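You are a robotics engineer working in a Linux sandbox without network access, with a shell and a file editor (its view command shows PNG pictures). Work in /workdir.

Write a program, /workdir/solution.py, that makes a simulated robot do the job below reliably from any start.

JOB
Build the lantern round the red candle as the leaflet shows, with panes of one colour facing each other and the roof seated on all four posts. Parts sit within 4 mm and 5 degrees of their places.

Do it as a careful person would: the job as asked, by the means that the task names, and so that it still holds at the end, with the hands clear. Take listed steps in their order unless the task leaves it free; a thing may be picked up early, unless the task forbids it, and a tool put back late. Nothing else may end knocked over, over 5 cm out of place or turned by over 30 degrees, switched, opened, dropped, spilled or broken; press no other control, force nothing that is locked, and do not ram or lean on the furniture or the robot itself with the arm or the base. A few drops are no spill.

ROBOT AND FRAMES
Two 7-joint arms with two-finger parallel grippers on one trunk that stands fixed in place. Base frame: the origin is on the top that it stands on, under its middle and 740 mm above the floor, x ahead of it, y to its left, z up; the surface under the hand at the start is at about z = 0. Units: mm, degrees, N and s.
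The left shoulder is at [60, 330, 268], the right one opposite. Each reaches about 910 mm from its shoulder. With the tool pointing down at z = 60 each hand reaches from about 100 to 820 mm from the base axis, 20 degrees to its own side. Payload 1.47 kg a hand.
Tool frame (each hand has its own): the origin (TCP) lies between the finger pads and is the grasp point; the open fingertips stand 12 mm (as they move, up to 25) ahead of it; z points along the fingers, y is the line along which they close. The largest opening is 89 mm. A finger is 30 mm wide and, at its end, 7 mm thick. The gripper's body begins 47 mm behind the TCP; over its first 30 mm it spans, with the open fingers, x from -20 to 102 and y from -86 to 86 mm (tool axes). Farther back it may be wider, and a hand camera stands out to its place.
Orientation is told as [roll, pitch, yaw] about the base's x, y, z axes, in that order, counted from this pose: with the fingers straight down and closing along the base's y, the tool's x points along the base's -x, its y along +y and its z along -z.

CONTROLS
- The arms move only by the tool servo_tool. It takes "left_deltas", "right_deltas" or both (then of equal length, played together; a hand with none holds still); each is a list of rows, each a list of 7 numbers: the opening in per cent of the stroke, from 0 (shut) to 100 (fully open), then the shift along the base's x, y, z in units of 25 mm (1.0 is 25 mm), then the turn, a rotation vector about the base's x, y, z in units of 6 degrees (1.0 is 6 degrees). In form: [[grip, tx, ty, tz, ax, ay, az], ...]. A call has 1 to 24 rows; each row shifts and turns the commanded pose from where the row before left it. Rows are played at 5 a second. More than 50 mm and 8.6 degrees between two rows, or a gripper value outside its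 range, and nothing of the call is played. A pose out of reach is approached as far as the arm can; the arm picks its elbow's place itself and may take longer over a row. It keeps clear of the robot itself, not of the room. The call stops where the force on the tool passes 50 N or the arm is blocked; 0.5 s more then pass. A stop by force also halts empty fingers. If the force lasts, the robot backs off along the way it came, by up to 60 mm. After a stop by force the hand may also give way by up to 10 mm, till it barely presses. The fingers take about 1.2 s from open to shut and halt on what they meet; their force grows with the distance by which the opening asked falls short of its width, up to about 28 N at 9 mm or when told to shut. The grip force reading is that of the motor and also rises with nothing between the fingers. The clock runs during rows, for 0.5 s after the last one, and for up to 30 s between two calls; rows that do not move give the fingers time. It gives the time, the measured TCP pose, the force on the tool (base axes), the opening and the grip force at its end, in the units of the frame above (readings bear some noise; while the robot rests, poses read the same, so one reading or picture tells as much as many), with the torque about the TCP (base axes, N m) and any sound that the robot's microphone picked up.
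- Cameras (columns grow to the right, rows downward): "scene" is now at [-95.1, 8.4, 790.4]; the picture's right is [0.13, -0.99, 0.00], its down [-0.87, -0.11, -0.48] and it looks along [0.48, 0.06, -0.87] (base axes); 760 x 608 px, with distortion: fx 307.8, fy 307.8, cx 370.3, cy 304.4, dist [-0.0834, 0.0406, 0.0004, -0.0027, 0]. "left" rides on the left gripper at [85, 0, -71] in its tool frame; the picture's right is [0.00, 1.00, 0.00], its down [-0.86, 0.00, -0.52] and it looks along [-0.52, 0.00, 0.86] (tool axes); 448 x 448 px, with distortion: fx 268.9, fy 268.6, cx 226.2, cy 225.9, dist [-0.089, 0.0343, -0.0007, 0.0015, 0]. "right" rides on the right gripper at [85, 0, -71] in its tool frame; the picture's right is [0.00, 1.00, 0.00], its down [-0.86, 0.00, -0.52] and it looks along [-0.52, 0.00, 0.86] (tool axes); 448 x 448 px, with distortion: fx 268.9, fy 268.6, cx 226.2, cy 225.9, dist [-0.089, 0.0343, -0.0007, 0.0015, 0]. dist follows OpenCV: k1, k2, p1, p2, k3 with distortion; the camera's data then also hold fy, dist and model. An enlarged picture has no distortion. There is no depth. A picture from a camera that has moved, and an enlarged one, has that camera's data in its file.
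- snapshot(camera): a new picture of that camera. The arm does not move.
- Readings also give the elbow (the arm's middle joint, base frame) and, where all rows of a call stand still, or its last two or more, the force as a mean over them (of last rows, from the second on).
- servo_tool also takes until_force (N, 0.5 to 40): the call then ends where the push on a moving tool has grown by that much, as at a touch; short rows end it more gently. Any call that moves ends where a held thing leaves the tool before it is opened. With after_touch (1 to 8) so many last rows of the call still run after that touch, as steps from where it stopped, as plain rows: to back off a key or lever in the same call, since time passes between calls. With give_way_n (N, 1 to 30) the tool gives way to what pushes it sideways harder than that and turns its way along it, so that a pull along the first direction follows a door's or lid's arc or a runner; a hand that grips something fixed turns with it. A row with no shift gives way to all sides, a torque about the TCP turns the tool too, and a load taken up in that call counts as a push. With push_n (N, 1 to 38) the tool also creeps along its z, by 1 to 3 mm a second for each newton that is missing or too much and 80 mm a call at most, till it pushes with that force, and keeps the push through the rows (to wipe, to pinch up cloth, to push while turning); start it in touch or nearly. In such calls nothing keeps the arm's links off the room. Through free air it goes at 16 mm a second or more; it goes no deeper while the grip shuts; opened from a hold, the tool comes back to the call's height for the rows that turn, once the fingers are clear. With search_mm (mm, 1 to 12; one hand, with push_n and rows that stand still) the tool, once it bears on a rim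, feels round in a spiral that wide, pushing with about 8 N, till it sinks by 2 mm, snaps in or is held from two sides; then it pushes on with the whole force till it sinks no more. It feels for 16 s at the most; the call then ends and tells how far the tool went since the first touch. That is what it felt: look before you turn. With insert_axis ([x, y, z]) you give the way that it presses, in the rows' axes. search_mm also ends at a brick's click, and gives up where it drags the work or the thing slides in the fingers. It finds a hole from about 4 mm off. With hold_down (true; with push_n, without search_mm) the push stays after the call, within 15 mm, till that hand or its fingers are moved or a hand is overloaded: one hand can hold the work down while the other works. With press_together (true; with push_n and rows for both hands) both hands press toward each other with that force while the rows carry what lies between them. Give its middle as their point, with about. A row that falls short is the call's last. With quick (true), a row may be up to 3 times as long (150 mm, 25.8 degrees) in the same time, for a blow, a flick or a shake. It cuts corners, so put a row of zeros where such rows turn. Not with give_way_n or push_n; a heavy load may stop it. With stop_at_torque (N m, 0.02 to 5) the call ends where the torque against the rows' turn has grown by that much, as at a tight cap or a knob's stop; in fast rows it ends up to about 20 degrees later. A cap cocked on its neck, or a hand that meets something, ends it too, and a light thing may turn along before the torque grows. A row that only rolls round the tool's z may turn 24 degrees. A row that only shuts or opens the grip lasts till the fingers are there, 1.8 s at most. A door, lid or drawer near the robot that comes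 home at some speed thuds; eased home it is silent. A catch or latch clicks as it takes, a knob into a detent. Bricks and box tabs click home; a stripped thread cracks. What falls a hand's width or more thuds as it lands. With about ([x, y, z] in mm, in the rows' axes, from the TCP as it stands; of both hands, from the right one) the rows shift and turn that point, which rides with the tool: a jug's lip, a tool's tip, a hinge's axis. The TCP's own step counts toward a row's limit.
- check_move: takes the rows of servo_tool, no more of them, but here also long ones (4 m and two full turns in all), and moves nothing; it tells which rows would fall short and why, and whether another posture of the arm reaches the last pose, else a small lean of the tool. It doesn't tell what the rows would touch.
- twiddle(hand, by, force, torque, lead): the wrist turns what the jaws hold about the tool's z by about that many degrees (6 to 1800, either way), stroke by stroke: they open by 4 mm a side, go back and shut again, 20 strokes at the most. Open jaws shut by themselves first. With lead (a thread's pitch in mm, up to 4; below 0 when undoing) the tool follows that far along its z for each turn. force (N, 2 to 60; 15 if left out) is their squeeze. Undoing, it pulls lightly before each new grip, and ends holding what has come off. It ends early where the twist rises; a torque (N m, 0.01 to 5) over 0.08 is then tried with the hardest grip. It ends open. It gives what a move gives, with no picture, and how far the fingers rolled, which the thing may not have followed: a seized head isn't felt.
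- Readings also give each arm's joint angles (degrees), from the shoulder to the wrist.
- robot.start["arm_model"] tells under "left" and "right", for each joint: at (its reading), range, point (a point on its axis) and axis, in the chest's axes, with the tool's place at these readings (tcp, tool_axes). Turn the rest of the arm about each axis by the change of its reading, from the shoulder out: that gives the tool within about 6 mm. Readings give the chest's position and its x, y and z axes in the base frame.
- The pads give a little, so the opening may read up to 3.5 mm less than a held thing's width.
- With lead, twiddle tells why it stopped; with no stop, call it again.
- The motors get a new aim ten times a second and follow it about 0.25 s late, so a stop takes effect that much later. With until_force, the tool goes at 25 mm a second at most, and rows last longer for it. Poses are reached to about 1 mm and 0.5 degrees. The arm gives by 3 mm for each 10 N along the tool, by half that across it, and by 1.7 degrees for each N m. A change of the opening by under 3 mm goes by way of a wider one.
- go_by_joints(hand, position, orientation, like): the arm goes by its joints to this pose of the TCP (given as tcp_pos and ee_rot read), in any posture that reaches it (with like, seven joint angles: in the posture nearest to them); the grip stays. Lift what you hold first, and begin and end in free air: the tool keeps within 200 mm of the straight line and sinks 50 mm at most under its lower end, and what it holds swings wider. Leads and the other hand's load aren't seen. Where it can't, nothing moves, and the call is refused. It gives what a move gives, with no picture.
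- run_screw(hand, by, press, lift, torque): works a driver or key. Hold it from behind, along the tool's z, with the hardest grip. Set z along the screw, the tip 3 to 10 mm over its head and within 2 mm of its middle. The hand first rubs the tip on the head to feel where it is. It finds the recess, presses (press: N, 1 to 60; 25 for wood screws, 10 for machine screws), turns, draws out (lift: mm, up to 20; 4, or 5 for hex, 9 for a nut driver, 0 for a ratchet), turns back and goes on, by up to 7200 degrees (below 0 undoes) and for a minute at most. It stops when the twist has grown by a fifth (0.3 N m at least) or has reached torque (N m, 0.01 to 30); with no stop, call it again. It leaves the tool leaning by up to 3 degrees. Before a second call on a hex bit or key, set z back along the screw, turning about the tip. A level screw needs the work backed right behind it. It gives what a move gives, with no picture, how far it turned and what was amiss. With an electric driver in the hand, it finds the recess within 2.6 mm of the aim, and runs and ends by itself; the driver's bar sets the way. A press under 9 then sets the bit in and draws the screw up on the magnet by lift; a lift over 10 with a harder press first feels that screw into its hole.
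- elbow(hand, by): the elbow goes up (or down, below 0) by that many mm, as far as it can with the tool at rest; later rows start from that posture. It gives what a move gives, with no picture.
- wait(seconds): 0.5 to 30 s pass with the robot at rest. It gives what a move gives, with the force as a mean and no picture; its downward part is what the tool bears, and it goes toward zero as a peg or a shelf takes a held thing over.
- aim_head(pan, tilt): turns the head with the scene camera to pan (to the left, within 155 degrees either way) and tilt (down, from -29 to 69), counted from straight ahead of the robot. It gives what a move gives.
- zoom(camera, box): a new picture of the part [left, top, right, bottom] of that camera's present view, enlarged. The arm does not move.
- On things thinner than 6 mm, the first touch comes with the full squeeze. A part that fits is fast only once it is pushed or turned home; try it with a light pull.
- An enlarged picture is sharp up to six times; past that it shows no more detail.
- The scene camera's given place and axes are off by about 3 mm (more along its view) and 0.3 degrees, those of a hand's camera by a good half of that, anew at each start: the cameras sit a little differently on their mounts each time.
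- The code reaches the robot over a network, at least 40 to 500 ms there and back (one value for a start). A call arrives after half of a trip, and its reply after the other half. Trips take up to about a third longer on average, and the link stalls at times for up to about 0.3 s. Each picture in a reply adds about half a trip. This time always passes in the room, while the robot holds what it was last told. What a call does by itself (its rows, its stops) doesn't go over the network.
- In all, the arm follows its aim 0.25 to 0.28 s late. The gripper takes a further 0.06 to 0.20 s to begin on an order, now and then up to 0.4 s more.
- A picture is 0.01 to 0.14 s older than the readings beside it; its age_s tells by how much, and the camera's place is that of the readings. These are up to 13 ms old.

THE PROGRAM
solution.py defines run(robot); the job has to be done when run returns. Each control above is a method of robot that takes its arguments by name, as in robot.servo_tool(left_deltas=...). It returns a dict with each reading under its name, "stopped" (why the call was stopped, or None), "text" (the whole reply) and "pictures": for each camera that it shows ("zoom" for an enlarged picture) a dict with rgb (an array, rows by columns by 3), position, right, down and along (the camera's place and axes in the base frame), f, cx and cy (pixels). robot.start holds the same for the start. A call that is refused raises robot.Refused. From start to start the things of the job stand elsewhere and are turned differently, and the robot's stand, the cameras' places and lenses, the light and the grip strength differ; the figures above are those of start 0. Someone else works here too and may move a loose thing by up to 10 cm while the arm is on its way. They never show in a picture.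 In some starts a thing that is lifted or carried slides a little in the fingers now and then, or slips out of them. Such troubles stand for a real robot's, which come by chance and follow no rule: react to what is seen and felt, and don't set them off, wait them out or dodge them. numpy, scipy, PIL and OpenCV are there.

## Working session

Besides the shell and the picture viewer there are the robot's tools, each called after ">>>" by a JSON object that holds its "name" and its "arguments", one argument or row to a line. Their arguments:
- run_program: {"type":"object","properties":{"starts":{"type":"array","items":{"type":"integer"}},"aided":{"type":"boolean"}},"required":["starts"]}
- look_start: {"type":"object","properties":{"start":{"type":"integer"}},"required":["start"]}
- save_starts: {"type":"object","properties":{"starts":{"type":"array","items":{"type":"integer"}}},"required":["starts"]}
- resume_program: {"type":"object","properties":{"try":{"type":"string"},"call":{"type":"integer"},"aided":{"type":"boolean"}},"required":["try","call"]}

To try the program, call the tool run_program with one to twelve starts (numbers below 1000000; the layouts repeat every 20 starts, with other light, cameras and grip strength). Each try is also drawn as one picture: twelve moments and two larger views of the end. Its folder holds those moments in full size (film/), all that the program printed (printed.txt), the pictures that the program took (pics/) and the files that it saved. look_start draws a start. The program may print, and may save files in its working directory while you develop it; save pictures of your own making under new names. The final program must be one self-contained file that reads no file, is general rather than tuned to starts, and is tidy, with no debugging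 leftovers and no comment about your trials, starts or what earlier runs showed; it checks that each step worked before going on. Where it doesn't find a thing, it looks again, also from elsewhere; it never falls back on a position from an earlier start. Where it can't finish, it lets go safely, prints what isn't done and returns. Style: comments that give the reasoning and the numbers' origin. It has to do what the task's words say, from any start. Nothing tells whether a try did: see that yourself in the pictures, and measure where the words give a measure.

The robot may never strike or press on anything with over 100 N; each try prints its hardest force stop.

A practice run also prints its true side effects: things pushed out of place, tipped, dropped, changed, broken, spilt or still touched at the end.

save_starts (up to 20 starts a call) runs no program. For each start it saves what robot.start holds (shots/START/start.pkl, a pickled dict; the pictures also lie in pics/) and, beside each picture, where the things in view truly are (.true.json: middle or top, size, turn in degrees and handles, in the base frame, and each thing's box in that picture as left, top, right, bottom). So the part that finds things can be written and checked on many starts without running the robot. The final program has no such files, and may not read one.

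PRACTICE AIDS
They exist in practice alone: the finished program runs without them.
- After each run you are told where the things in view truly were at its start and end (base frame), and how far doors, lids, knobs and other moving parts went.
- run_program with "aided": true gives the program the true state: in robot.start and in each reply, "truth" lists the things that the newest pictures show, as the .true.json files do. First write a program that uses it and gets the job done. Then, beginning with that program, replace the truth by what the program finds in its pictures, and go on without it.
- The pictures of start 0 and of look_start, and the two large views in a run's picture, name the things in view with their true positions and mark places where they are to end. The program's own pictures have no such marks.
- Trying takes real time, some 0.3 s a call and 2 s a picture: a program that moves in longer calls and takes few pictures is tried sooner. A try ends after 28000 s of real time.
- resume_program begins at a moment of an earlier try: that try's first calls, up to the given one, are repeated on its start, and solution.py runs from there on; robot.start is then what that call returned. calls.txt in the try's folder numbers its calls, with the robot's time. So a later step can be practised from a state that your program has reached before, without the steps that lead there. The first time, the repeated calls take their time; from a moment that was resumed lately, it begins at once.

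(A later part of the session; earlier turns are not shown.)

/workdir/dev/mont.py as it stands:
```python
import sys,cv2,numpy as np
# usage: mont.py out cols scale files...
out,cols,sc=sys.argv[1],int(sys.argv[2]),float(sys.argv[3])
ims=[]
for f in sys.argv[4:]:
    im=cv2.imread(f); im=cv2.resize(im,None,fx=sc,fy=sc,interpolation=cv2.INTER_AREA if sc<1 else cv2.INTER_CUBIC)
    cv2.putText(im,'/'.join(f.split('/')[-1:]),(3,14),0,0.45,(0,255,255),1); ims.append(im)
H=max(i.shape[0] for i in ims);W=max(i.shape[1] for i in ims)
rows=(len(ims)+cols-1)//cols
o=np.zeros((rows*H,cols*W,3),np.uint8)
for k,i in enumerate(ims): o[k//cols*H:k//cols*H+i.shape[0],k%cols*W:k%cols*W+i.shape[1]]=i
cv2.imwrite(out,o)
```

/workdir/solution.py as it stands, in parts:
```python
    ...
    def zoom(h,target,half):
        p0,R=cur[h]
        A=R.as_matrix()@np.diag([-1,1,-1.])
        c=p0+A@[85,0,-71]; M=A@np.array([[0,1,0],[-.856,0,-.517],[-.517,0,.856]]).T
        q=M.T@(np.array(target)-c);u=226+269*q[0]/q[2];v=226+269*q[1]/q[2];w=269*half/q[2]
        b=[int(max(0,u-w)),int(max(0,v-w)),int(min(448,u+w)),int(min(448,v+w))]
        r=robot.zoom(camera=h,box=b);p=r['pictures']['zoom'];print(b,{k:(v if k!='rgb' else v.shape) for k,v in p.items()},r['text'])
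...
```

```bash
cd /workdir; grep -v "^\[" runs/004_start0/printed.txt | cut -c1-170 | head -44; cd runs/004_start0/pics; ls *.png | tr '\n' ' '; z=($(ls *zoom*.png)); python3 /workdir/dev/mont.py /workdir/dev/a.png 4 0.85 ${z[@]:0:2} ${z[@]:4:2} ${z[@]:10:4} $(ls *_left.png | tail -4) $(ls *_right.png | tail -3)
```

```text
{'name': 'lantern foot', 'centre': [403.0, 62.0, 12.0], 'size': [132.0, 132.0, 24.0], 'yaw': 44.0, 'tilt': 0, 'foot_top_z': [0.0, 24.0]}
right [ 400. -350.  350.] [0, 0, 0] -> [399.0, -350.9, 348.4] [0.0, 0.0, 0.0] [30.4, -30.4, -25.1, 122.3, -12.4, 85.8, -170.6] None [360.0, -70.0]
     [399.0, -350.9, 348.4] [0.0, 0.0, 0.0]
left [403.  62. 260.] [0, 0, 0] -> [403.6, 63.2, 260.6] [0.0, 0.0, 0.0] [82.7, -10.5, -42.0, 119.8, -7.5, 68.2, -136.0] None [40.0, -310.0]
     [403.5, 63.2, 260.5] [0.0, 0.0, 0.0]
left [403.  62. 260.] [0, 0, 0] -> [402.7, 61.7, 260.6] [0.0, 0.0, 0.0] [82.7, -10.5, -41.8, 119.8, -7.5, 68.2, -135.8] None [40.0, -310.0]
     [402.7, 61.8, 260.6] [0.0, 0.0, 0.0]
left [403.  62. 130.] [0, 0, 0] -> [404.0, 61.6, 133.0] [0.0, 0.0, 0.0] [80.7, 1.7, -42.9, 132.3, 1.6, 46.5, -143.3] None [30.0, -320.0]
     [404.2, 61.7, 133.1] [0.0, 0.0, 0.0]
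left [403.  62. 260.] [0, 0, 0] -> [399.3, 63.3, 259.0] [0.0, 0.0, 0.0] [85.1, -11.8, -43.6, 120.8, -8.7, 68.0, -134.6] None [80.0, -310.0]
     [399.3, 63.3, 258.7] [0.0, 0.0, 0.0]
left [403.  62. 260.] [0, 0, 60] -> [405.1, 58.4, 258.1] [0.1, 0.1, 60.0] [76.9, -8.5, -36.7, 119.3, -5.4, 67.8, -77.4] None [100.0, -250.0]
     [405.0, 58.5, 257.9] [0.2, 0.1, 59.8]
left [403.  62. 130.] [0, 0, 60] -> [403.8, 62.6, 129.7] [0.1, -0.3, 60.4] [74.6, 1.9, -36.7, 132.6, 1.2, 46.0, -82.6] None [90.0, -300.0]
     [403.7, 62.5, 130.1] [0.0, -0.2, 60.3]
left [403.  62. 260.] [0, 0, 60] -> [401.6, 60.1, 262.6] [-0.3, 0.3, 59.8] [79.0, -10.3, -38.2, 119.9, -6.7, 68.0, -76.5] None [100.0, -250.0]
     [401.8, 60.0, 262.9] [-0.2, 0.2, 59.8]
left [403.  62. 260.] [0, 0, 120] -> [402.9, 63.9, 256.5] [-0.1, 0.0, 120.4] [71.0, -9.2, -31.2, 120.7, -5.3, 67.2, -17.5] None [160.0, -190.0]
     [403.0, 64.1, 256.5] [-0.1, 0.0, 120.2]
left [403.  62. 130.] [0, 0, 120] -> [404.5, 62.7, 131.2] [0.0, -0.2, 120.2] [68.9, 1.8, -31.2, 132.3, 1.2, 46.4, -22.9] None [150.0, -200.0]
     [404.2, 62.7, 131.2] [0.0, -0.1, 120.1]
left [403.  62. 260.] [0, 0, 120] -> [400.9, 60.1, 259.5] [0.0, -0.1, 120.1] [74.7, -9.3, -34.1, 120.0, -5.7, 67.9, -16.8] None [160.0, -190.0]
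     [400.8, 59.9, 259.5] [0.0, -0.1, 120.1]
left [403.  62. 260.] [0, 0, 180] -> [404.5, 63.5, 258.7] [0.1, -0.1, 180.0] [67.1, -8.6, -27.9, 120.1, -4.1, 67.6, 41.1] None [260.0, -130.0]
     [404.6, 63.5, 258.9] [0.1, -0.1, 179.8]
left [403.  62. 130.] [0, 0, 180] -> [404.4, 61.3, 130.0] [-0.2, 0.1, 179.9] [65.2, 1.9, -27.2, 132.4, 0.9, 46.1, 37.3] None [210.0, -130.0]
     [404.2, 61.1, 130.3] [-0.1, 0.2, 179.9]
left [403.  62. 260.] [0, 0, 180] -> [400.2, 62.2, 262.0] [0.2, 0.0, -180.0] [70.3, -9.6, -30.2, 120.3, -5.0, 68.0, 42.4] None [260.0, -130.0]
     [400.6, 62.0, 262.3] [0.2, -0.1, -180.0]
left [403.  62. 260.] [0, 0, 240] -> [403.7, 62.5, 259.1] [-0.2, 0.2, -120.0] [63.1, -8.1, -23.8, 119.8, -3.7, 67.9, 101.0] None [280.0, -70.0]
     [403.6, 62.6, 259.0] [-0.2, 0.2, -120.0]
left [403.  62. 130.] [0, 0, 240] -> [401.6, 62.7, 129.4] [0.0, -0.2, -120.0] [61.0, 1.3, -23.1, 133.1, 1.0, 45.7, 97.2] None [270.0, -70.0]
     [401.9, 62.7, 129.9] [0.1, -0.2, -120.0]
left [403.  62. 260.] [0, 0, 240] -> [405.4, 62.0, 259.1] [0.1, 0.1, -120.0] [65.8, -8.2, -26.4, 119.8, -4.1, 67.5, 101.2] None [280.0, -70.0]
     [405.4, 61.9, 258.6] [0.1, 0.1, -120.0]
left [403.  62. 260.] [0, 0, 120] -> [400.6, 60.8, 260.9] [-0.1, -0.1, 120.0] [74.5, -9.6, -34.0, 120.0, -5.9, 68.1, -16.9] None [200.0, -190.0]
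     [400.7, 60.9, 260.9] [-0.1, 0.0, 120.0]
left [403.  62. 260.] [0, 0, 0] -> [402.4, 62.6, 258.6] [-0.1, 0.0, -0.1] [84.6, -11.1, -43.5, 120.4, -8.2, 67.8, -135.4] None [80.0, -310.0]
     [402.5, 62.7, 258.6] [-0.1, 0.0, 0.1]
left [333. 336. 260.] [0, 0, 60] -> [333.9, 335.5, 262.4] [0.1, 0.1, 59.8] [47.3, -52.4, -34.8, 144.3, -27.0, 83.3, -92.6] None [140.0, -360.0]
     [334.1, 334.7, 262.3] [0.1, 0.1, 59.7]
left [333. 336. 200.] [0, 0, 60] -> [329.9, 337.5, 198.5] [0.2, 0.1, 60.2] [45.6, -52.6, -40.2, 153.9, -32.1, 74.0, -91.4] None [120.0, -360.0]
     [329.8, 337.5, 198.8] [0.1, 0.1, 60.2]
left [333. 336. 260.] [0, 0, 60] -> [334.3, 338.5, 260.9] [0.1, 0.1, 60.2] [46.8, -52.3, -35.1, 144.5, -27.2, 83.1, -92.7] None [140.0, -360.0]
000_left.png 000_right.png 000_scene.png 008_zoom.png 012_zoom.png 018_zoom.png 021_zoom.png 027_zoom.png 031_zoom.png 037_zoom.png 040_zoom.png 046_zoom.png 050_zoom.png 061_left.png 062_zoom.png 066_left.png 067_zoom.png 073_left.png 074_zoom.png 077_left.png 078_zoom.png 090_right.png 093_right.png 097_right.png 
```

View /workdir/dev/a.png

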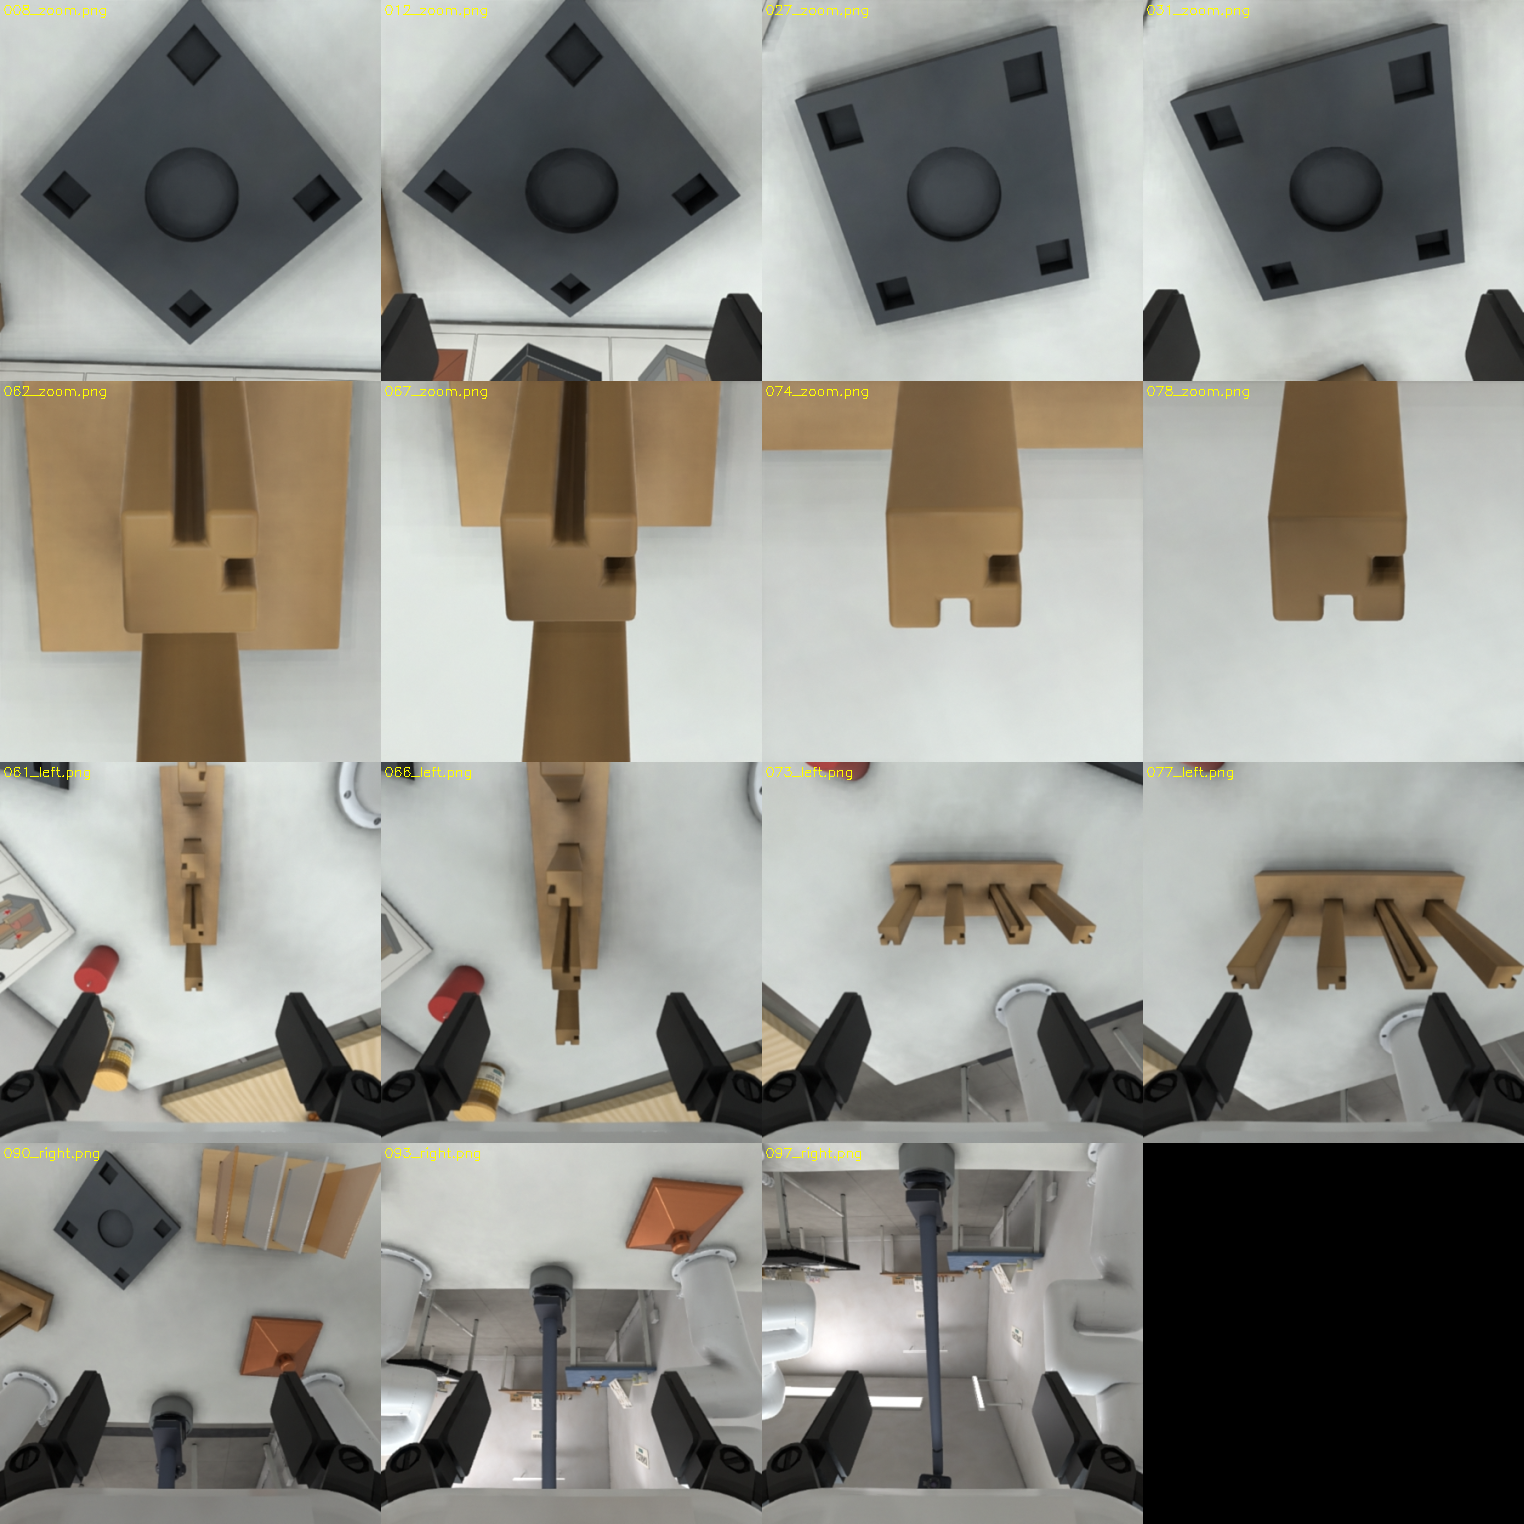

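```bash
cd /workdir; cat > dev/fit0.py <<'E'
import json,glob,numpy as np,cv2,sys
from scipy.spatial.transform import Rotation as Rot
from scipy.optimize import least_squares
from scipy.ndimage import map_coordinates,gaussian_filter
np.set_printoptions(precision=2,suppress=True,linewidth=160)
def load(f):
    c=json.load(open(f[:-4]+'.json'));c['rgb']=cv2.imread(f)[:,:,::-1]
    M=np.array([c['right'],c['down'],c['along']]).T;U,_,V=np.linalg.svd(M);c['M']=U@V;c['p']=np.array(c['position'])
    c['g']=gaussian_filter(np.log(c['rgb'].astype(float).mean(2)+10),0.8);return c
def proj(c,P,k):
    M=c['M']@Rot.from_rotvec(np.radians(k[3:6])).as_matrix();p=c['p']+c['M']@k[:3]
    q=(P-p)@M;return q[:,:2]/q[:,2:]*c['f']*(1+k[6]/100)+[c['cx'],c['cy']]+k[7:9]*1.0
def model(cam,o):
    # returns list of (point,tangent,darkdir,kind)
    R=Rot.from_euler('z',o[2],degrees=True).as_matrix();cl=R.T@(cam-[o[0],o[1],0]);L=[]
    for a in range(4):
        n=np.array([np.cos(a*np.pi/2),np.sin(a*np.pi/2),0]);t=np.array([-n[1],n[0],0])
        vis=cl@n>66
        for s in np.linspace(-62,62,24): L.append((n*66+t*s+[0,0,0 if vis else 24],t,-n,1 if vis else 0,n))
        for sx in(-1,1):
            for sy in(-1,1):
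                cc=np.array([48*sx,48*sy,24.])
                if (cl-cc)@n<-30:
                    for s in np.linspace(-7,7,5): L.append((cc+n*9.5+t*s,t,-n,2,n))
    for a in np.radians(np.arange(0,360,8)):
        n=np.array([np.cos(a),np.sin(a),0]);t=np.array([-n[1],n[0],0])
        if cl@n<-20: L.append((n*26+[0,0,24],t,-n,3,n))
    return [np.array(x) for x in zip(*L)]
def world(P,o): return P@Rot.from_euler('z',o[2],degrees=True).as_matrix().T+[o[0],o[1],0]
def meas(c,o,k,rng):
    P,T,D,K,N=model(c['p'],o);u=proj(c,world(P,o),k);t=proj(c,world(P+T,o),k)-u;t/=np.linalg.norm(t,axis=1)[:,None]
    n=np.c_[-t[:,1],t[:,0]];n*=np.sign(((proj(c,world(P+D,o),k)-u)*n).sum(1))[:,None]
    s=np.arange(-rng,rng+.01,.25);X=u[:,None]+n[:,None]*s[None,:,None]
    v=np.mean([map_coordinates(c['g'],[X[...,1]+t[:,1:]*d,X[...,0]+t[:,:1]*d],order=3,mode='nearest') for d in(-1,0,1)],0)
    g=-np.gradient(v,axis=1);i=g.argmax(1);ok=(i>0)&(i<len(s)-1)&(u.min(1)>rng)&(u.max(1)<447-rng)&(g.max(1)>0.01)
    i=i.clip(1,len(s)-2);r=np.arange(len(i));d=(g[r,i-1]-g[r,i+1])/(2*(g[r,i-1]-2*g[r,i]+g[r,i+1])-1e-12)
    x=u+n*(s[i]+.25*d)[:,None]
    return P[ok],x[ok],n[ok],K[ok],N[ok]
if __name__=='__main__':
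    C=[load(f) for f in sorted(glob.glob('runs/004_start0/pics/*zoom.png'))[:10]]
    o=np.array([403,62,44.]);k=np.zeros(9);b=np.zeros(4);E=np.zeros((10,3))
    for mode in (0,1):
      for rng in (12,6,3,3):
        ms=[meas(c,o,k+np.r_[c['M'].T@e,np.zeros(6)],rng) for c,e in zip(C,E)]
        def res(x,split=False):
            r=[((proj(c,world(P+N*x[12:16][K][:,None],x[:3]),x[3:12]+np.r_[c['M'].T@e,np.zeros(6)])-u)*n).sum(1) for c,(P,u,n,K,N),e in zip(C,ms,x[16:].reshape(-1,3))]
            if split: return r
            return np.concatenate(r+[x[3:12]/[2,2,2,.2,.2,.2,.01,1,1]*.3,x[16:]*(300 if mode==0 else .3)])
        x=least_squares(res,np.r_[o,k,b,E.ravel()],loss='soft_l1',f_scale=.5).x;o,k,b,E=x[:3],x[3:12],x[12:16],x[16:].reshape(-1,3)
      print(o,k,b,np.array([np.median(abs(r))*1.48 for r in res(x,True)]));print(E)
E
python3 dev/fit0.py
```

```text
[403.52  61.89  45.85] [-2.5   0.27 -0.18 -0.14  0.85 -1.39 -0.01 -0.56  0.9 ] [-0.01 -0.23 -0.06 -0.33] [0.35 0.25 0.14 0.12 0.68 0.32 0.17 0.26 0.34 0.32]
[[-0.  0. -0.]
 [-0. -0. -0.]
 [ 0.  0.  0.]
 [ 0. -0. -0.]
 [ 0. -0. -0.]
 [ 0.  0.  0.]
 [-0. -0.  0.]
 [-0. -0.  0.]
 [-0. -0.  0.]
 [ 0. -0. -0.]]
[403.48  61.93  44.21] [-0.05 -0.55  0.01 -0.27  0.02  0.02 -0.   -0.33  0.84] [-0.11 -0.23 -0.16 -0.42] [0.06 0.06 0.09 0.07 0.09 0.09 0.09 0.11 0.08 0.09]
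[[-0.18  0.2  -0.14]
 [ 0.13 -0.03 -0.12]
 [-0.2  -0.14  0.07]
 [ 0.09  0.06  0.14]
 [ 0.39 -0.27 -0.05]
 [ 0.05  0.21  0.24]
 [-0.02  0.03 -0.27]
 [-0.36 -0.07  0.03]
 [-0.01  0.2   0.1 ]
 [ 0.11 -0.2  -0.08]]
```

```bash
cd /workdir; cat > solution.py <<'E'
import numpy as np
from scipy.spatial.transform import Rotation as Rot
np.set_printoptions(precision=1,suppress=True,linewidth=160)
def run(robot):
    s=robot.start
    T={}
    for t in s['truth']: T.setdefault(t['name'],[]).append(t)
    cur={h:[np.array(s[h+'_tcp_pos'],float),Rot.from_euler('xyz',s[h+'_ee_rot'],degrees=True)] for h in('left','right')}
    G={'left':100,'right':100}
    def mv(h,p,rpy,g=None,k=1,step=40,quiet=False):
        if g is not None: G[h]=g
        for i in range(k):
            p=np.array(p,float);R=Rot.from_euler('xyz',rpy,degrees=True)
            d=p-cur[h][0];w=np.degrees((R*cur[h][1].inv()).as_rotvec())
            n=int(max(np.linalg.norm(d)/step,np.linalg.norm(w)/8))+1
            r=robot.servo_tool(**{h+'_deltas':[[G[h],*(d/25/n),*(w/6/n)]]*n})
            cur[h]=[np.array(r[h+'_tcp_pos']),Rot.from_euler('xyz',r[h+'_ee_rot'],degrees=True)]
            if not quiet: print(h[0],r['t'],'d',d,w,'err',cur[h][0]-p,np.degrees((cur[h][1]*R.inv()).as_rotvec()),r[h+'_gripper_width'],r[h+'_finger_force'],r[h+'_contact_force'],r['stopped'])
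        return r
    def grip(h,g):
        G[h]=g;r=robot.servo_tool(**{h+'_deltas':[[g,0,0,0,0,0,0]]*3})
        print('grip',g,r['t'],r[h+'_tcp_pos'],r[h+'_gripper_width'],r[h+'_finger_force'],r[h+'_contact_force'],r[h+'_wrist_torque']);return r
    def zoom(h,b): robot.zoom(camera=h,box=b)
    p=np.array(T['grooved post'][1]['centre'])
    mv('left',[p[0],p[1],260],[0,0,150],k=4)
    for g in (80,60,50,40,30,20,10,0,45):
        grip('left',g)
        if g in(0,20,40): robot.snapshot(camera='left')
    mv('left',[p[0],p[1],175],[0,0,150],k=4)
    mv('left',[p[0],p[1],146],[0,0,150],k=3)
    robot.snapshot(camera='left')
    grip('left',0);robot.snapshot(camera='left')
    mv('left',[p[0],p[1],190],[0,0,150],step=5)
    print(grip('left',0)['text'])
    robot.snapshot(camera='left');zoom('left',[156,160,296,300]);zoom('left',[156,260,296,400])
    mv('left',[p[0],p[1],330],[0,0,150],k=2);robot.snapshot(camera='left');zoom('left',[156,160,296,300])
    q=np.array(T['amber pane'][0]['centre'])
    mv('right',[q[0],q[1]-3,200],[0,0,-5],k=3,g=30)
    robot.snapshot(camera='right');zoom('right',[126,100,326,300])
    mv('right',[q[0],q[1]-2,116],[0,0,-5],k=2)
    robot.snapshot(camera='right')
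    grip('right',0);robot.snapshot(camera='right')
    mv('right',[q[0],q[1]-2,160],[0,0,-5],step=5);grip('right',0)
    mv('right',[q[0]-100,q[1]-2,300],[0,0,-5]);robot.snapshot(camera='right');zoom('right',[156,60,296,200]);zoom('right',[156,160,296,300])
    robot.snapshot(camera='scene')
    mv('right',[q[0],q[1]-2,160],[0,0,-5])
E
```

```text
(no output)
```

>>> {"name": "run_program", "arguments": {
  "starts": [0],
  "aided": true
}}

```text
start 0: the program ran to its end; ended at 50 s after 53 calls; force stops 0; side effects: ln post1 is still touched; ln pane0 is still touched; picture: runs/005_start0/film.png
truly, at the start (base frame, mm): lantern foot middle [403.0, 62.0, 12.0], turned 44.0 degrees; pillar candle middle [526.0, 364.0, 40.0], turned -100.0 degrees; grooved post middle [361.0, 383.0, 83.0], turned 60.0 degrees; grooved post middle [333.0, 336.0, 83.0], turned 150.0 degrees; grooved post middle [306.0, 288.0, 83.0], turned -30.0 degrees; grooved post middle [279.0, 240.0, 83.0], turned 150.0 degrees; amber pane middle [438.0, -84.0, 68.0], turned -5.0 degrees; frosted pane middle [434.0, -128.0, 68.0], turned -5.0 degrees; amber pane middle [427.0, -215.0, 68.0], turned -5.0 degrees; frosted pane middle [431.0, -168.0, 68.0], turned -5.0 degrees; lantern roof middle [182.0, -219.0, 33.0], turned 86.0 degrees; post block middle [320.0, 312.0, 15.0], turned -120.0 degrees; pane block middle [433.0, -148.0, 15.0], turned -95.0 degrees; leaflet middle [621.0, 87.0, 133.0], turned -92.0 degrees; wooden lid middle [638.0, 470.0, 79.0], turned -96.0 degrees; candle middle [638.0, 470.0, 40.0], turned -96.0 degrees
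truly, at the end (base frame, mm): lantern foot middle [403.0, 62.0, 12.0], turned 44.0 degrees; pillar candle middle [526.0, 364.0, 40.0], turned -100.0 degrees; grooved post middle [361.0, 383.0, 83.0], turned 60.0 degrees; grooved post middle [333.0, 337.0, 266.0], turned 150.0 degrees; grooved post middle [306.0, 288.0, 83.0], turned -30.0 degrees; grooved post middle [279.0, 240.0, 83.0], turned 150.0 degrees; amber pane middle [438.0, -85.0, 115.0], turned -5.0 degrees; frosted pane middle [434.0, -129.0, 68.0], turned -5.0 degrees; amber pane middle [427.0, -217.0, 68.0], turned -5.0 degrees; frosted pane middle [430.0, -174.0, 68.0], turned -5.0 degrees; lantern roof middle [182.0, -219.0, 33.0], turned 86.0 degrees; pane block middle [432.0, -151.0, 15.0], turned -95.0 degrees; leaflet middle [621.0, 87.0, 133.0], turned -92.0 degrees; post block middle [320.0, 312.0, 15.0], turned -120.0 degrees; wooden lid middle [638.0, 470.0, 79.0], turned -96.0 degrees; candle middle [638.0, 470.0, 40.0], turned -96.0 degrees
 [-0.2  0.   0. ] err [0.2 0.3 1.1] [ 0.1 -0.   0.1] 40.0 0.1 [0.7, -0.2, -0.7] None
grip 0 28.7 [333.3, 336.3, 147.0] 17.7 27.9 [-0.6, -0.6, 0.0] [0.01, 0.0, 0.0]
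l 31.4 d [-0.2 -0.3 42.9] [-0.1  0.  -0.1] err [ 0.3 -0.8  0.4] [-0.3 -0.1 -0. ] 17.7 27.4 [-0.1, -0.2, 0.5] None
grip 0 32.5 [333.1, 335.2, 190.2] 17.7 28.2 [0.0, 0.4, 0.6] [-0.02, 0.01, 0.02]
t: 32.5
left_tcp_pos: [333.1, 335.2, 190.2]
left_ee_rot: [0.3, 0.2, 150.1]
left_contact_force: [0.0, 0.4, 0.6]
left_mean force: [0.11, -0.16, -0.37]
left_wrist_torque: [-0.02, 0.01, 0.02]
left_gripper_width: 17.7
left_finger_force: 28.2
left_joint angles: [21.3, -41.2, -20.8, 156.3, -14.8, 63.6, -18.0]
left_elbow: [-79.4, 403.3, 519.0]
right_tcp_pos: [383.8, -78.3, 305.5]
right_ee_rot: [0.0, 0.0, 0.0]
right_contact_force: [0.6, 0.3, 0.1]
right_mean force: [-0.14, -0.09, 0.04]
right_wrist_torque: [0.04, -0.01, -0.02]
right_gripper_width: 88.8
right_finger_force: 0.0
right_joint angles: [42.7, -13.4, -4.3, 118.2, -1.0, 75.2, -141.2]
right_elbow: [50.7, -344.3, 565.8]
left joints allow a turn about the tool's z of: [210.0, -270.0]
chest position: [0.0, 0.0, 268.0]
chest axes: [[1.0, 0.0, 0.0], [0.0, 1.0, 0.0], [0.0, 0.0, 1.0]]
head pan, tilt: [7.3, 61.0]
l 34.2 d [ -0.3   0.8 139.6] [0.3 0.1 0. ] err [-0.7 -0.3 -0.7] [0.1 0.  0.1] 17.7 28.1 [0.4, 0.1, 0.0] None
l 35.0 d [0.7 0.3 0.7] [-0.1 -0.  -0.1] err [ 0.2  1.  -0.6] [0.  0.1 0.1] 17.7 28.0 [0.5, 0.6, 0.0] None
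r 36.4 d [  54.2   -8.7 -105.6] [ 0.  0. -5.] err [ 2.  -0.5  3. ] [ 0.1 -0.  -0.1] 27.1 0.0 [0.0, 0.0, 1.5] None
r 37.2 d [-2.   0.5 -3. ] [-0.1  0.   0.1] err [-0.6  0.1 -1. ] [ 0.2 -0.2 -0.1] 27.1 0.1 [0.3, 0.0, 0.7] None
r 38.0 d [ 0.6 -0.1  1. ] [-0.2  0.2  0.1] err [-0.2  0.  -0.7] [-0.5  0.2 -0.1] 27.1 0.0 [0.2, -0.3, -0.5] None
r 39.4 d [  0.2   1.  -83.3] [ 0.5 -0.2  0.1] err [-1.8  2.1  0.1] [0.  0.  0.2] 27.1 0.1 [-0.6, 0.1, 0.3] None
r 40.1 d [ 1.8 -2.1 -0.1] [ 0.   0.  -0.2] err [ 0.6 -1.  -1.4] [0.  0.  0.1] 27.1 0.0 [-0.8, -0.2, 0.0] None
grip 0 42.0 [438.6, -85.9, 115.1] 2.8 24.8 [-0.7, 2.6, 0.0] [0.22, -0.05, 0.01]
r 44.7 d [-0.6  1.  45.4] [ 0.   0.  -0.1] err [-1.3 -0.2 -0.2] [0.  0.  0.2] 2.8 24.7 [-0.1, 0.3, -0.2] None
grip 0 45.9 [436.7, -86.3, 159.5] 2.8 25.1 [0.1, 0.1, -0.9] [0.02, -0.04, -0.04]
r 47.6 d [-98.7   0.2 140.2] [ 0.   0.  -0.2] err [ 1.6 -2.5 -3. ] [ 0.1  0.2 -0.4] 2.8 24.9 [-0.5, 0.4, -1.2] None
r 49.7 d [  98.4    2.5 -137. ] [-0.1 -0.2  0.4] err [1.2 1.  2.2] [ 0.1 -0.1  0. ] 2.8 24.8 [0.3, -0.9, -0.9] None
```

```bash
cd /workdir; head -22 runs/005_start0/printed.txt | cut -c1-150; cd runs/005_start0/pics;  python3 /workdir/dev/mont.py /workdir/dev/a.png 5 0.7 $(ls *.png | grep -v scene | grep -v ^000)
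```

```text
l 4.6 d [-103.5   47.5   10.8] [  0.   0. 150.] err [ 1.5 -0.2  1.1] [ 0.2 -0.1  0.2] 88.9 0.1 [-0.4, -0.3, 0.2] None
l 5.3 d [-1.5  0.2 -1.1] [-0.2  0.1 -0.2] err [ 0.4 -0.4 -0.1] [-0.3 -0.2 -0.5] 88.9 0.2 [-0.7, 0.2, 0.7] None
l 6.1 d [-0.4  0.4  0.1] [0.3 0.2 0.5] err [-0.5 -0.6 -0.2] [0.1 0.4 0. ] 88.9 0.1 [0.3, -0.2, -0.6] None
l 6.9 d [0.5 0.6 0.2] [-0.1 -0.4 -0. ] err [-0.1  0.6 -0.2] [ 0.2 -0.1  0. ] 88.9 0.0 [0.2, 0.2, 0.3] None
grip 80 8.5 [332.9, 336.6, 259.7] 71.0 0.0 [0.0, 0.6, 0.0] [0.01, 0.02, 0.02]
grip 60 10.1 [332.9, 336.6, 259.7] 52.9 0.1 [0.5, -0.4, -0.2] [-0.01, -0.01, -0.01]
grip 50 11.5 [332.9, 336.6, 259.7] 44.9 0.1 [0.2, -1.3, -1.1] [-0.01, -0.02, 0.01]
grip 40 13.1 [332.9, 336.6, 259.7] 36.1 0.1 [0.3, -0.3, 0.0] [0.02, 0.02, 0.0]
grip 30 14.6 [332.9, 336.6, 259.7] 26.8 0.1 [0.4, 0.1, -0.2] [0.02, 0.0, 0.0]
grip 20 16.1 [332.9, 336.6, 259.7] 18.1 0.1 [0.0, -0.1, -0.4] [0.0, -0.01, 0.0]
grip 10 17.6 [332.9, 336.6, 259.7] 7.9 0.1 [0.3, -0.1, 0.3] [0.03, 0.03, -0.03]
grip 0 19.0 [332.9, 336.6, 259.7] 0.0 22.2 [-1.4, -0.4, 0.0] [-0.05, -0.01, -0.01]
grip 45 20.9 [332.9, 336.6, 259.7] 40.0 0.1 [-0.4, -1.0, -0.2] [-0.01, 0.0, 0.0]
l 22.1 d [  0.1  -0.6 -84.8] [-0.2  0.1  0. ] err [-1.9  1.1  0.9] [ 0.1  0.  -0. ] 40.0 0.1 [0.1, -1.3, -0.3] None
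l 22.9 d [ 1.9 -1.1 -0.9] [-0.1 -0.   0. ] err [0.3 0.7 0. ] [-0.4 -0.   0.1] 40.0 0.0 [0.6, -0.1, -0.5] None
l 23.6 d [-0.3 -0.7  0. ] [ 0.4  0.  -0.1] err [ 0.1 -0.5  0. ] [ 0.1  0.  -0. ] 40.0 0.1 [-0.3, 0.1, 0.8] None
l 24.4 d [-0.1  0.5  0. ] [-0.1 -0.   0. ] err [1.3 0.  0.1] [ 0.1  0.  -0. ] 40.0 0.1 [0.5, -0.3, 0.4] None
l 25.2 d [ -1.3   0.  -29.1] [-0.1 -0.   0. ] err [-1.6  0.1 -0.9] [-0.4 -0.  -0. ] 40.0 0.0 [-1.2, 0.4, -0.7] None
l 26.0 d [ 1.6 -0.1  0.9] [0.4 0.  0. ] err [ 0.4 -0.6  0. ] [ 0.2 -0.  -0. ] 40.0 0.0 [0.3, 0.7, 0.3] None
l 26.8 d [-0.4  0.6  0. ] [-0.2  0.   0. ] err [0.2 0.3 1.1] [ 0.1 -0.   0.1] 40.0 0.1 [0.7, -0.2, -0.7] None
grip 0 28.7 [333.3, 336.3, 147.0] 17.7 27.9 [-0.6, -0.6, 0.0] [0.01, 0.0, 0.0]
l 31.4 d [-0.2 -0.3 42.9] [-0.1  0.  -0.1] err [ 0.3 -0.8  0.4] [-0.3 -0.1 -0. ] 17.7 27.4 [-0.1, -0.2, 0.5] None
```

View /workdir/dev/a.png

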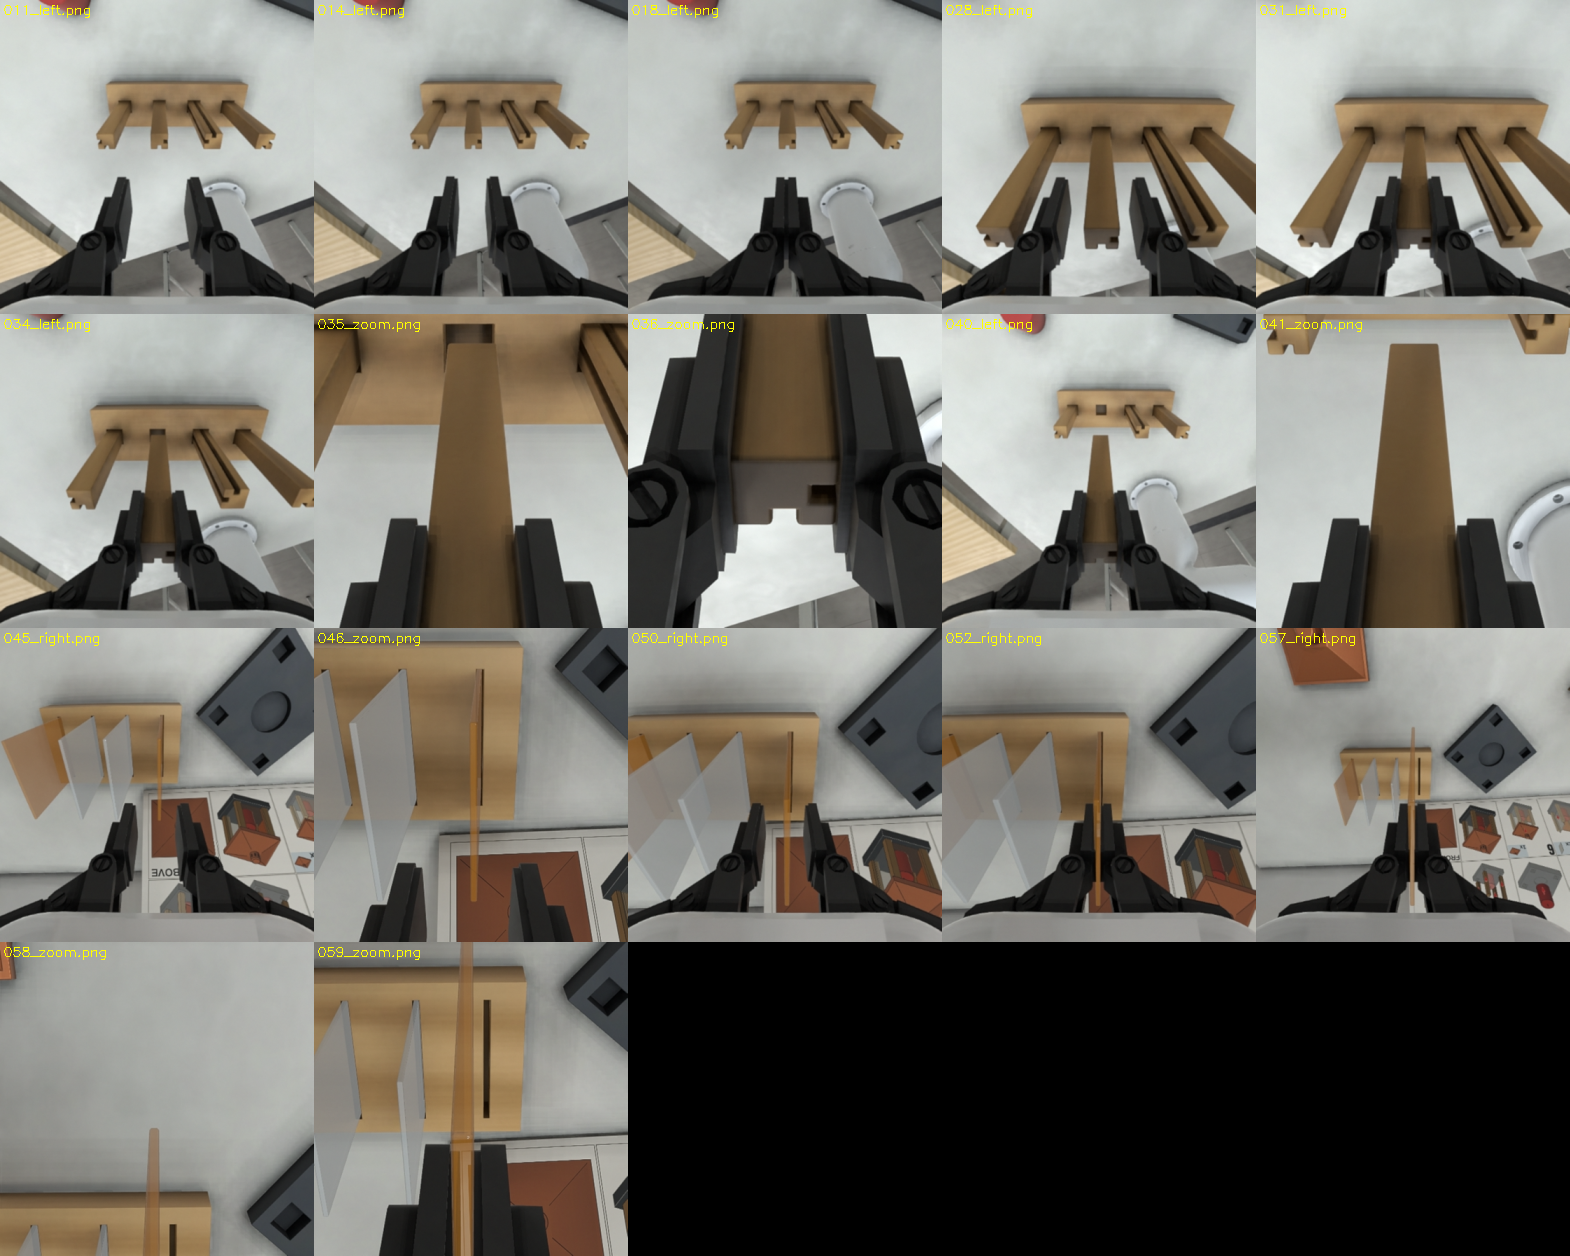

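```bash
cd /workdir; cat > solution.py <<'E'
import numpy as np,time
from scipy.spatial.transform import Rotation as Rot
np.set_printoptions(precision=2,suppress=True,linewidth=160)
def run(robot):
    h='left'
    def pose(r): return np.array(r[h+'_tcp_pos']+r[h+'_ee_rot'])
    last=[pose(robot.start)]
    def call(rows,**k):
        r=robot.servo_tool(left_deltas=[[100,*(np.array(d[:3])/25),0,0,0] for d in rows],**k)
        p=pose(r);e=p-last[0]-np.r_[np.sum(rows,0),0,0,0];last[0]=p;return e,r
    call([[0,0,20]]*3)
    for name,f,k in [('0.02',lambda s:[[0,0,.02*s]],{}),('0.1',lambda s:[[0,0,.1*s]],{}),('0.4',lambda s:[[0,0,.4*s]],{}),('2',lambda s:[[0,0,2*s]],{}),('8',lambda s:[[0,0,8*s]],{}),
        ('8x.25',lambda s:[[0,0,.25*s]]*8,{}),('2+still',lambda s:[[0,0,2*s]]+[[0,0,0]]*4,{}),('4 until',lambda s:[[0,0,4*s]],dict(until_force=3)),('x0.4',lambda s:[[.4*s,0,0]],{})]:
        E=[];t0=None
        for i in range(16):
            e,r=call(f(1-2*(i%2)),**k);E.append(e);t0=t0 or r['t']
        E=np.array(E);print(name,'sd',E.std(0),'signed',(E*(1-2*(np.arange(16)%2))[:,None]).mean(0)[:3],'ac',round(float((E[1:,:3]*E[:-1,:3]).sum()/(E[:,:3]**2).sum()),2),'cum sd',E.cumsum(0).std(0)[:3],'dt',round((r['t']-t0)/15,2))
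    for i in range(3):
        e,r=call([[0,0,0]]*2,push_n=2);print('push',e,r['t'],r['stopped'],r['text'].split('\n')[-1] if i==0 else '')
        call([[0,0,-e[2]/4]]*4)
    print(r['text'])
E
```

```text
(no output)
```

>>> {"name": "run_program", "arguments": {
  "starts": [1],
  "aided": true
}}

```text
start 1: the program ran to its end; ended at 163 s after 151 calls; force stops 0; side effects: none; picture: runs/006_start1/film.png
truly, at the start (base frame, mm): lantern foot middle [238.0, -70.0, 12.0], turned -34.0 degrees; pillar candle middle [258.0, 91.0, 40.0], turned 104.0 degrees; grooved post middle [416.0, 308.0, 83.0], turned 95.0 degrees; grooved post middle [421.0, 254.0, 83.0], turned -175.0 degrees; grooved post middle [426.0, 199.0, 83.0], turned 5.0 degrees; grooved post middle [431.0, 144.0, 83.0], turned -175.0 degrees; amber pane middle [430.0, -264.0, 68.0], turned 5.0 degrees; frosted pane middle [434.0, -308.0, 68.0], turned 5.0 degrees; amber pane middle [442.0, -396.0, 68.0], turned 5.0 degrees; frosted pane middle [438.0, -348.0, 68.0], turned 5.0 degrees; lantern roof middle [213.0, -287.0, 33.0], turned 56.0 degrees; pane block middle [436.0, -328.0, 15.0], turned -85.0 degrees; post block middle [424.0, 226.0, 15.0], turned -85.0 degrees; leaflet middle [623.0, -19.0, 133.0], turned -93.0 degrees; wooden lid middle [638.0, 370.0, 79.0], turned -96.0 degrees
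truly, at the end (base frame, mm): lantern foot middle [238.0, -70.0, 12.0], turned -34.0 degrees; pillar candle middle [258.0, 91.0, 40.0], turned 104.0 degrees; grooved post middle [416.0, 308.0, 83.0], turned 95.0 degrees; grooved post middle [421.0, 254.0, 83.0], turned -175.0 degrees; grooved post middle [426.0, 199.0, 83.0], turned 5.0 degrees; grooved post middle [431.0, 144.0, 83.0], turned -175.0 degrees; amber pane middle [430.0, -264.0, 68.0], turned 5.0 degrees; frosted pane middle [434.0, -308.0, 68.0], turned 5.0 degrees; amber pane middle [442.0, -396.0, 68.0], turned 5.0 degrees; frosted pane middle [438.0, -348.0, 68.0], turned 5.0 degrees; lantern roof middle [213.0, -287.0, 33.0], turned 56.0 degrees; pane block middle [436.0, -328.0, 15.0], turned -85.0 degrees; leaflet middle [623.0, -19.0, 133.0], turned -93.0 degrees; post block middle [424.0, 226.0, 15.0], turned -85.0 degrees
0.02 sd [0.1  0.05 0.12 0.   0.02 0.  ] signed [-0.03  0.01 -0.03] ac 0.01 cum sd [0.   0.   0.04] dt 0.83
0.1 sd [0.21 0.22 0.21 0.   0.   0.  ] signed [ 0.09  0.07 -0.03] ac -0.1 cum sd [0.18 0.36 0.36] dt 0.83
0.4 sd [0.11 0.4  0.47 0.   0.   0.  ] signed [ 0.01  0.04 -0.23] ac -0.1 cum sd [0.21 0.52 0.53] dt 0.83
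2 sd [0.2  0.49 0.53 0.   0.   0.  ] signed [-0.04 -0.02  0.15] ac -0.19 cum sd [0.11 0.38 0.43] dt 0.83
8 sd [0.68 0.44 0.5  0.   0.   0.  ] signed [ 0.04 -0.01 -0.33] ac -0.44 cum sd [0.48 0.42 0.29] dt 0.83
8x.25 sd [0.46 0.82 0.75 0.   0.   0.  ] signed [ 0.04 -0.17 -0.58] ac -0.49 cum sd [0.37 0.54 0.45] dt 2.24
2+still sd [0.2  0.33 0.33 0.   0.   0.  ] signed [ 0.08 -0.03  0.09] ac -0.06 cum sd [0.28 0.43 0.28] dt 1.63
4 until sd [0.31 0.47 0.42 0.   0.   0.  ] signed [-0.14 -0.03  0.09] ac -0.36 cum sd [0.24 0.3  0.42] dt 0.82
x0.4 sd [0.45 0.65 0.52 0.   0.   0.  ] signed [-0.27  0.16  0.07] ac -0.28 cum sd [0.29 0.63 0.46] dt 0.82
push [ 0.1  0.1 -1.1  0.   0.   0. ] 156.7 None head pan, tilt: [-9.9, 59.8]
push [ 0.1  0.3 -1.3  0.   0.   0. ] 159.1 None 
push [-0.1 -0.2 -1.4  0.   0.   0. ] 161.6 None 
t: 161.6
left_tcp_pos: [385.2, 68.8, 349.7]
left_ee_rot: [0.0, 0.0, 0.0]
left_contact_force: [0.2, -0.6, 0.7]
left_mean force: [0.17, 0.17, -0.21]
left_wrist_torque: [0.01, -0.02, -0.01]
left_gripper_width: 88.9
left_finger_force: 0.0
left_joint angles: [44.7, -11.9, -5.2, 109.5, -1.1, 82.4, -140.3]
left_elbow: [55.5, 341.7, 567.8]
right_tcp_pos: [373.5, -273.4, 314.4]
right_ee_rot: [-0.1, -0.1, 0.0]
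right_contact_force: [-0.2, -1.0, 0.9]
right_mean force: [0.31, -0.01, 0.11]
right_wrist_torque: [-0.03, -0.01, -0.03]
right_gripper_width: 88.8
right_finger_force: 0.0
right_joint angles: [71.5, -47.5, -41.2, 129.7, -29.1, 89.7, -138.8]
right_elbow: [32.6, -520.6, 495.6]
left joints allow a turn about the tool's z of: [30.0, -320.0]
chest position: [0.0, -0.1, 267.9]
chest axes: [[1.0, 0.0, 0.0], [0.0, 1.0, 0.0], [0.0, 0.0, 1.0]]
head pan, tilt: [-9.9, 59.8]
```

```bash
cd /workdir; head -14 runs/006*/printed.txt
```

```text
0.02 sd [0.1  0.05 0.12 0.   0.02 0.  ] signed [-0.03  0.01 -0.03] ac 0.01 cum sd [0.   0.   0.04] dt 0.83
0.1 sd [0.21 0.22 0.21 0.   0.   0.  ] signed [ 0.09  0.07 -0.03] ac -0.1 cum sd [0.18 0.36 0.36] dt 0.83
0.4 sd [0.11 0.4  0.47 0.   0.   0.  ] signed [ 0.01  0.04 -0.23] ac -0.1 cum sd [0.21 0.52 0.53] dt 0.83
2 sd [0.2  0.49 0.53 0.   0.   0.  ] signed [-0.04 -0.02  0.15] ac -0.19 cum sd [0.11 0.38 0.43] dt 0.83
8 sd [0.68 0.44 0.5  0.   0.   0.  ] signed [ 0.04 -0.01 -0.33] ac -0.44 cum sd [0.48 0.42 0.29] dt 0.83
8x.25 sd [0.46 0.82 0.75 0.   0.   0.  ] signed [ 0.04 -0.17 -0.58] ac -0.49 cum sd [0.37 0.54 0.45] dt 2.24
2+still sd [0.2  0.33 0.33 0.   0.   0.  ] signed [ 0.08 -0.03  0.09] ac -0.06 cum sd [0.28 0.43 0.28] dt 1.63
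4 until sd [0.31 0.47 0.42 0.   0.   0.  ] signed [-0.14 -0.03  0.09] ac -0.36 cum sd [0.24 0.3  0.42] dt 0.82
x0.4 sd [0.45 0.65 0.52 0.   0.   0.  ] signed [-0.27  0.16  0.07] ac -0.28 cum sd [0.29 0.63 0.46] dt 0.82
push [ 0.1  0.1 -1.1  0.   0.   0. ] 156.7 None head pan, tilt: [-9.9, 59.8]
push [ 0.1  0.3 -1.3  0.   0.   0. ] 159.1 None 
push [-0.1 -0.2 -1.4  0.   0.   0. ] 161.6 None 
t: 161.6
left_tcp_pos: [385.2, 68.8, 349.7]
```

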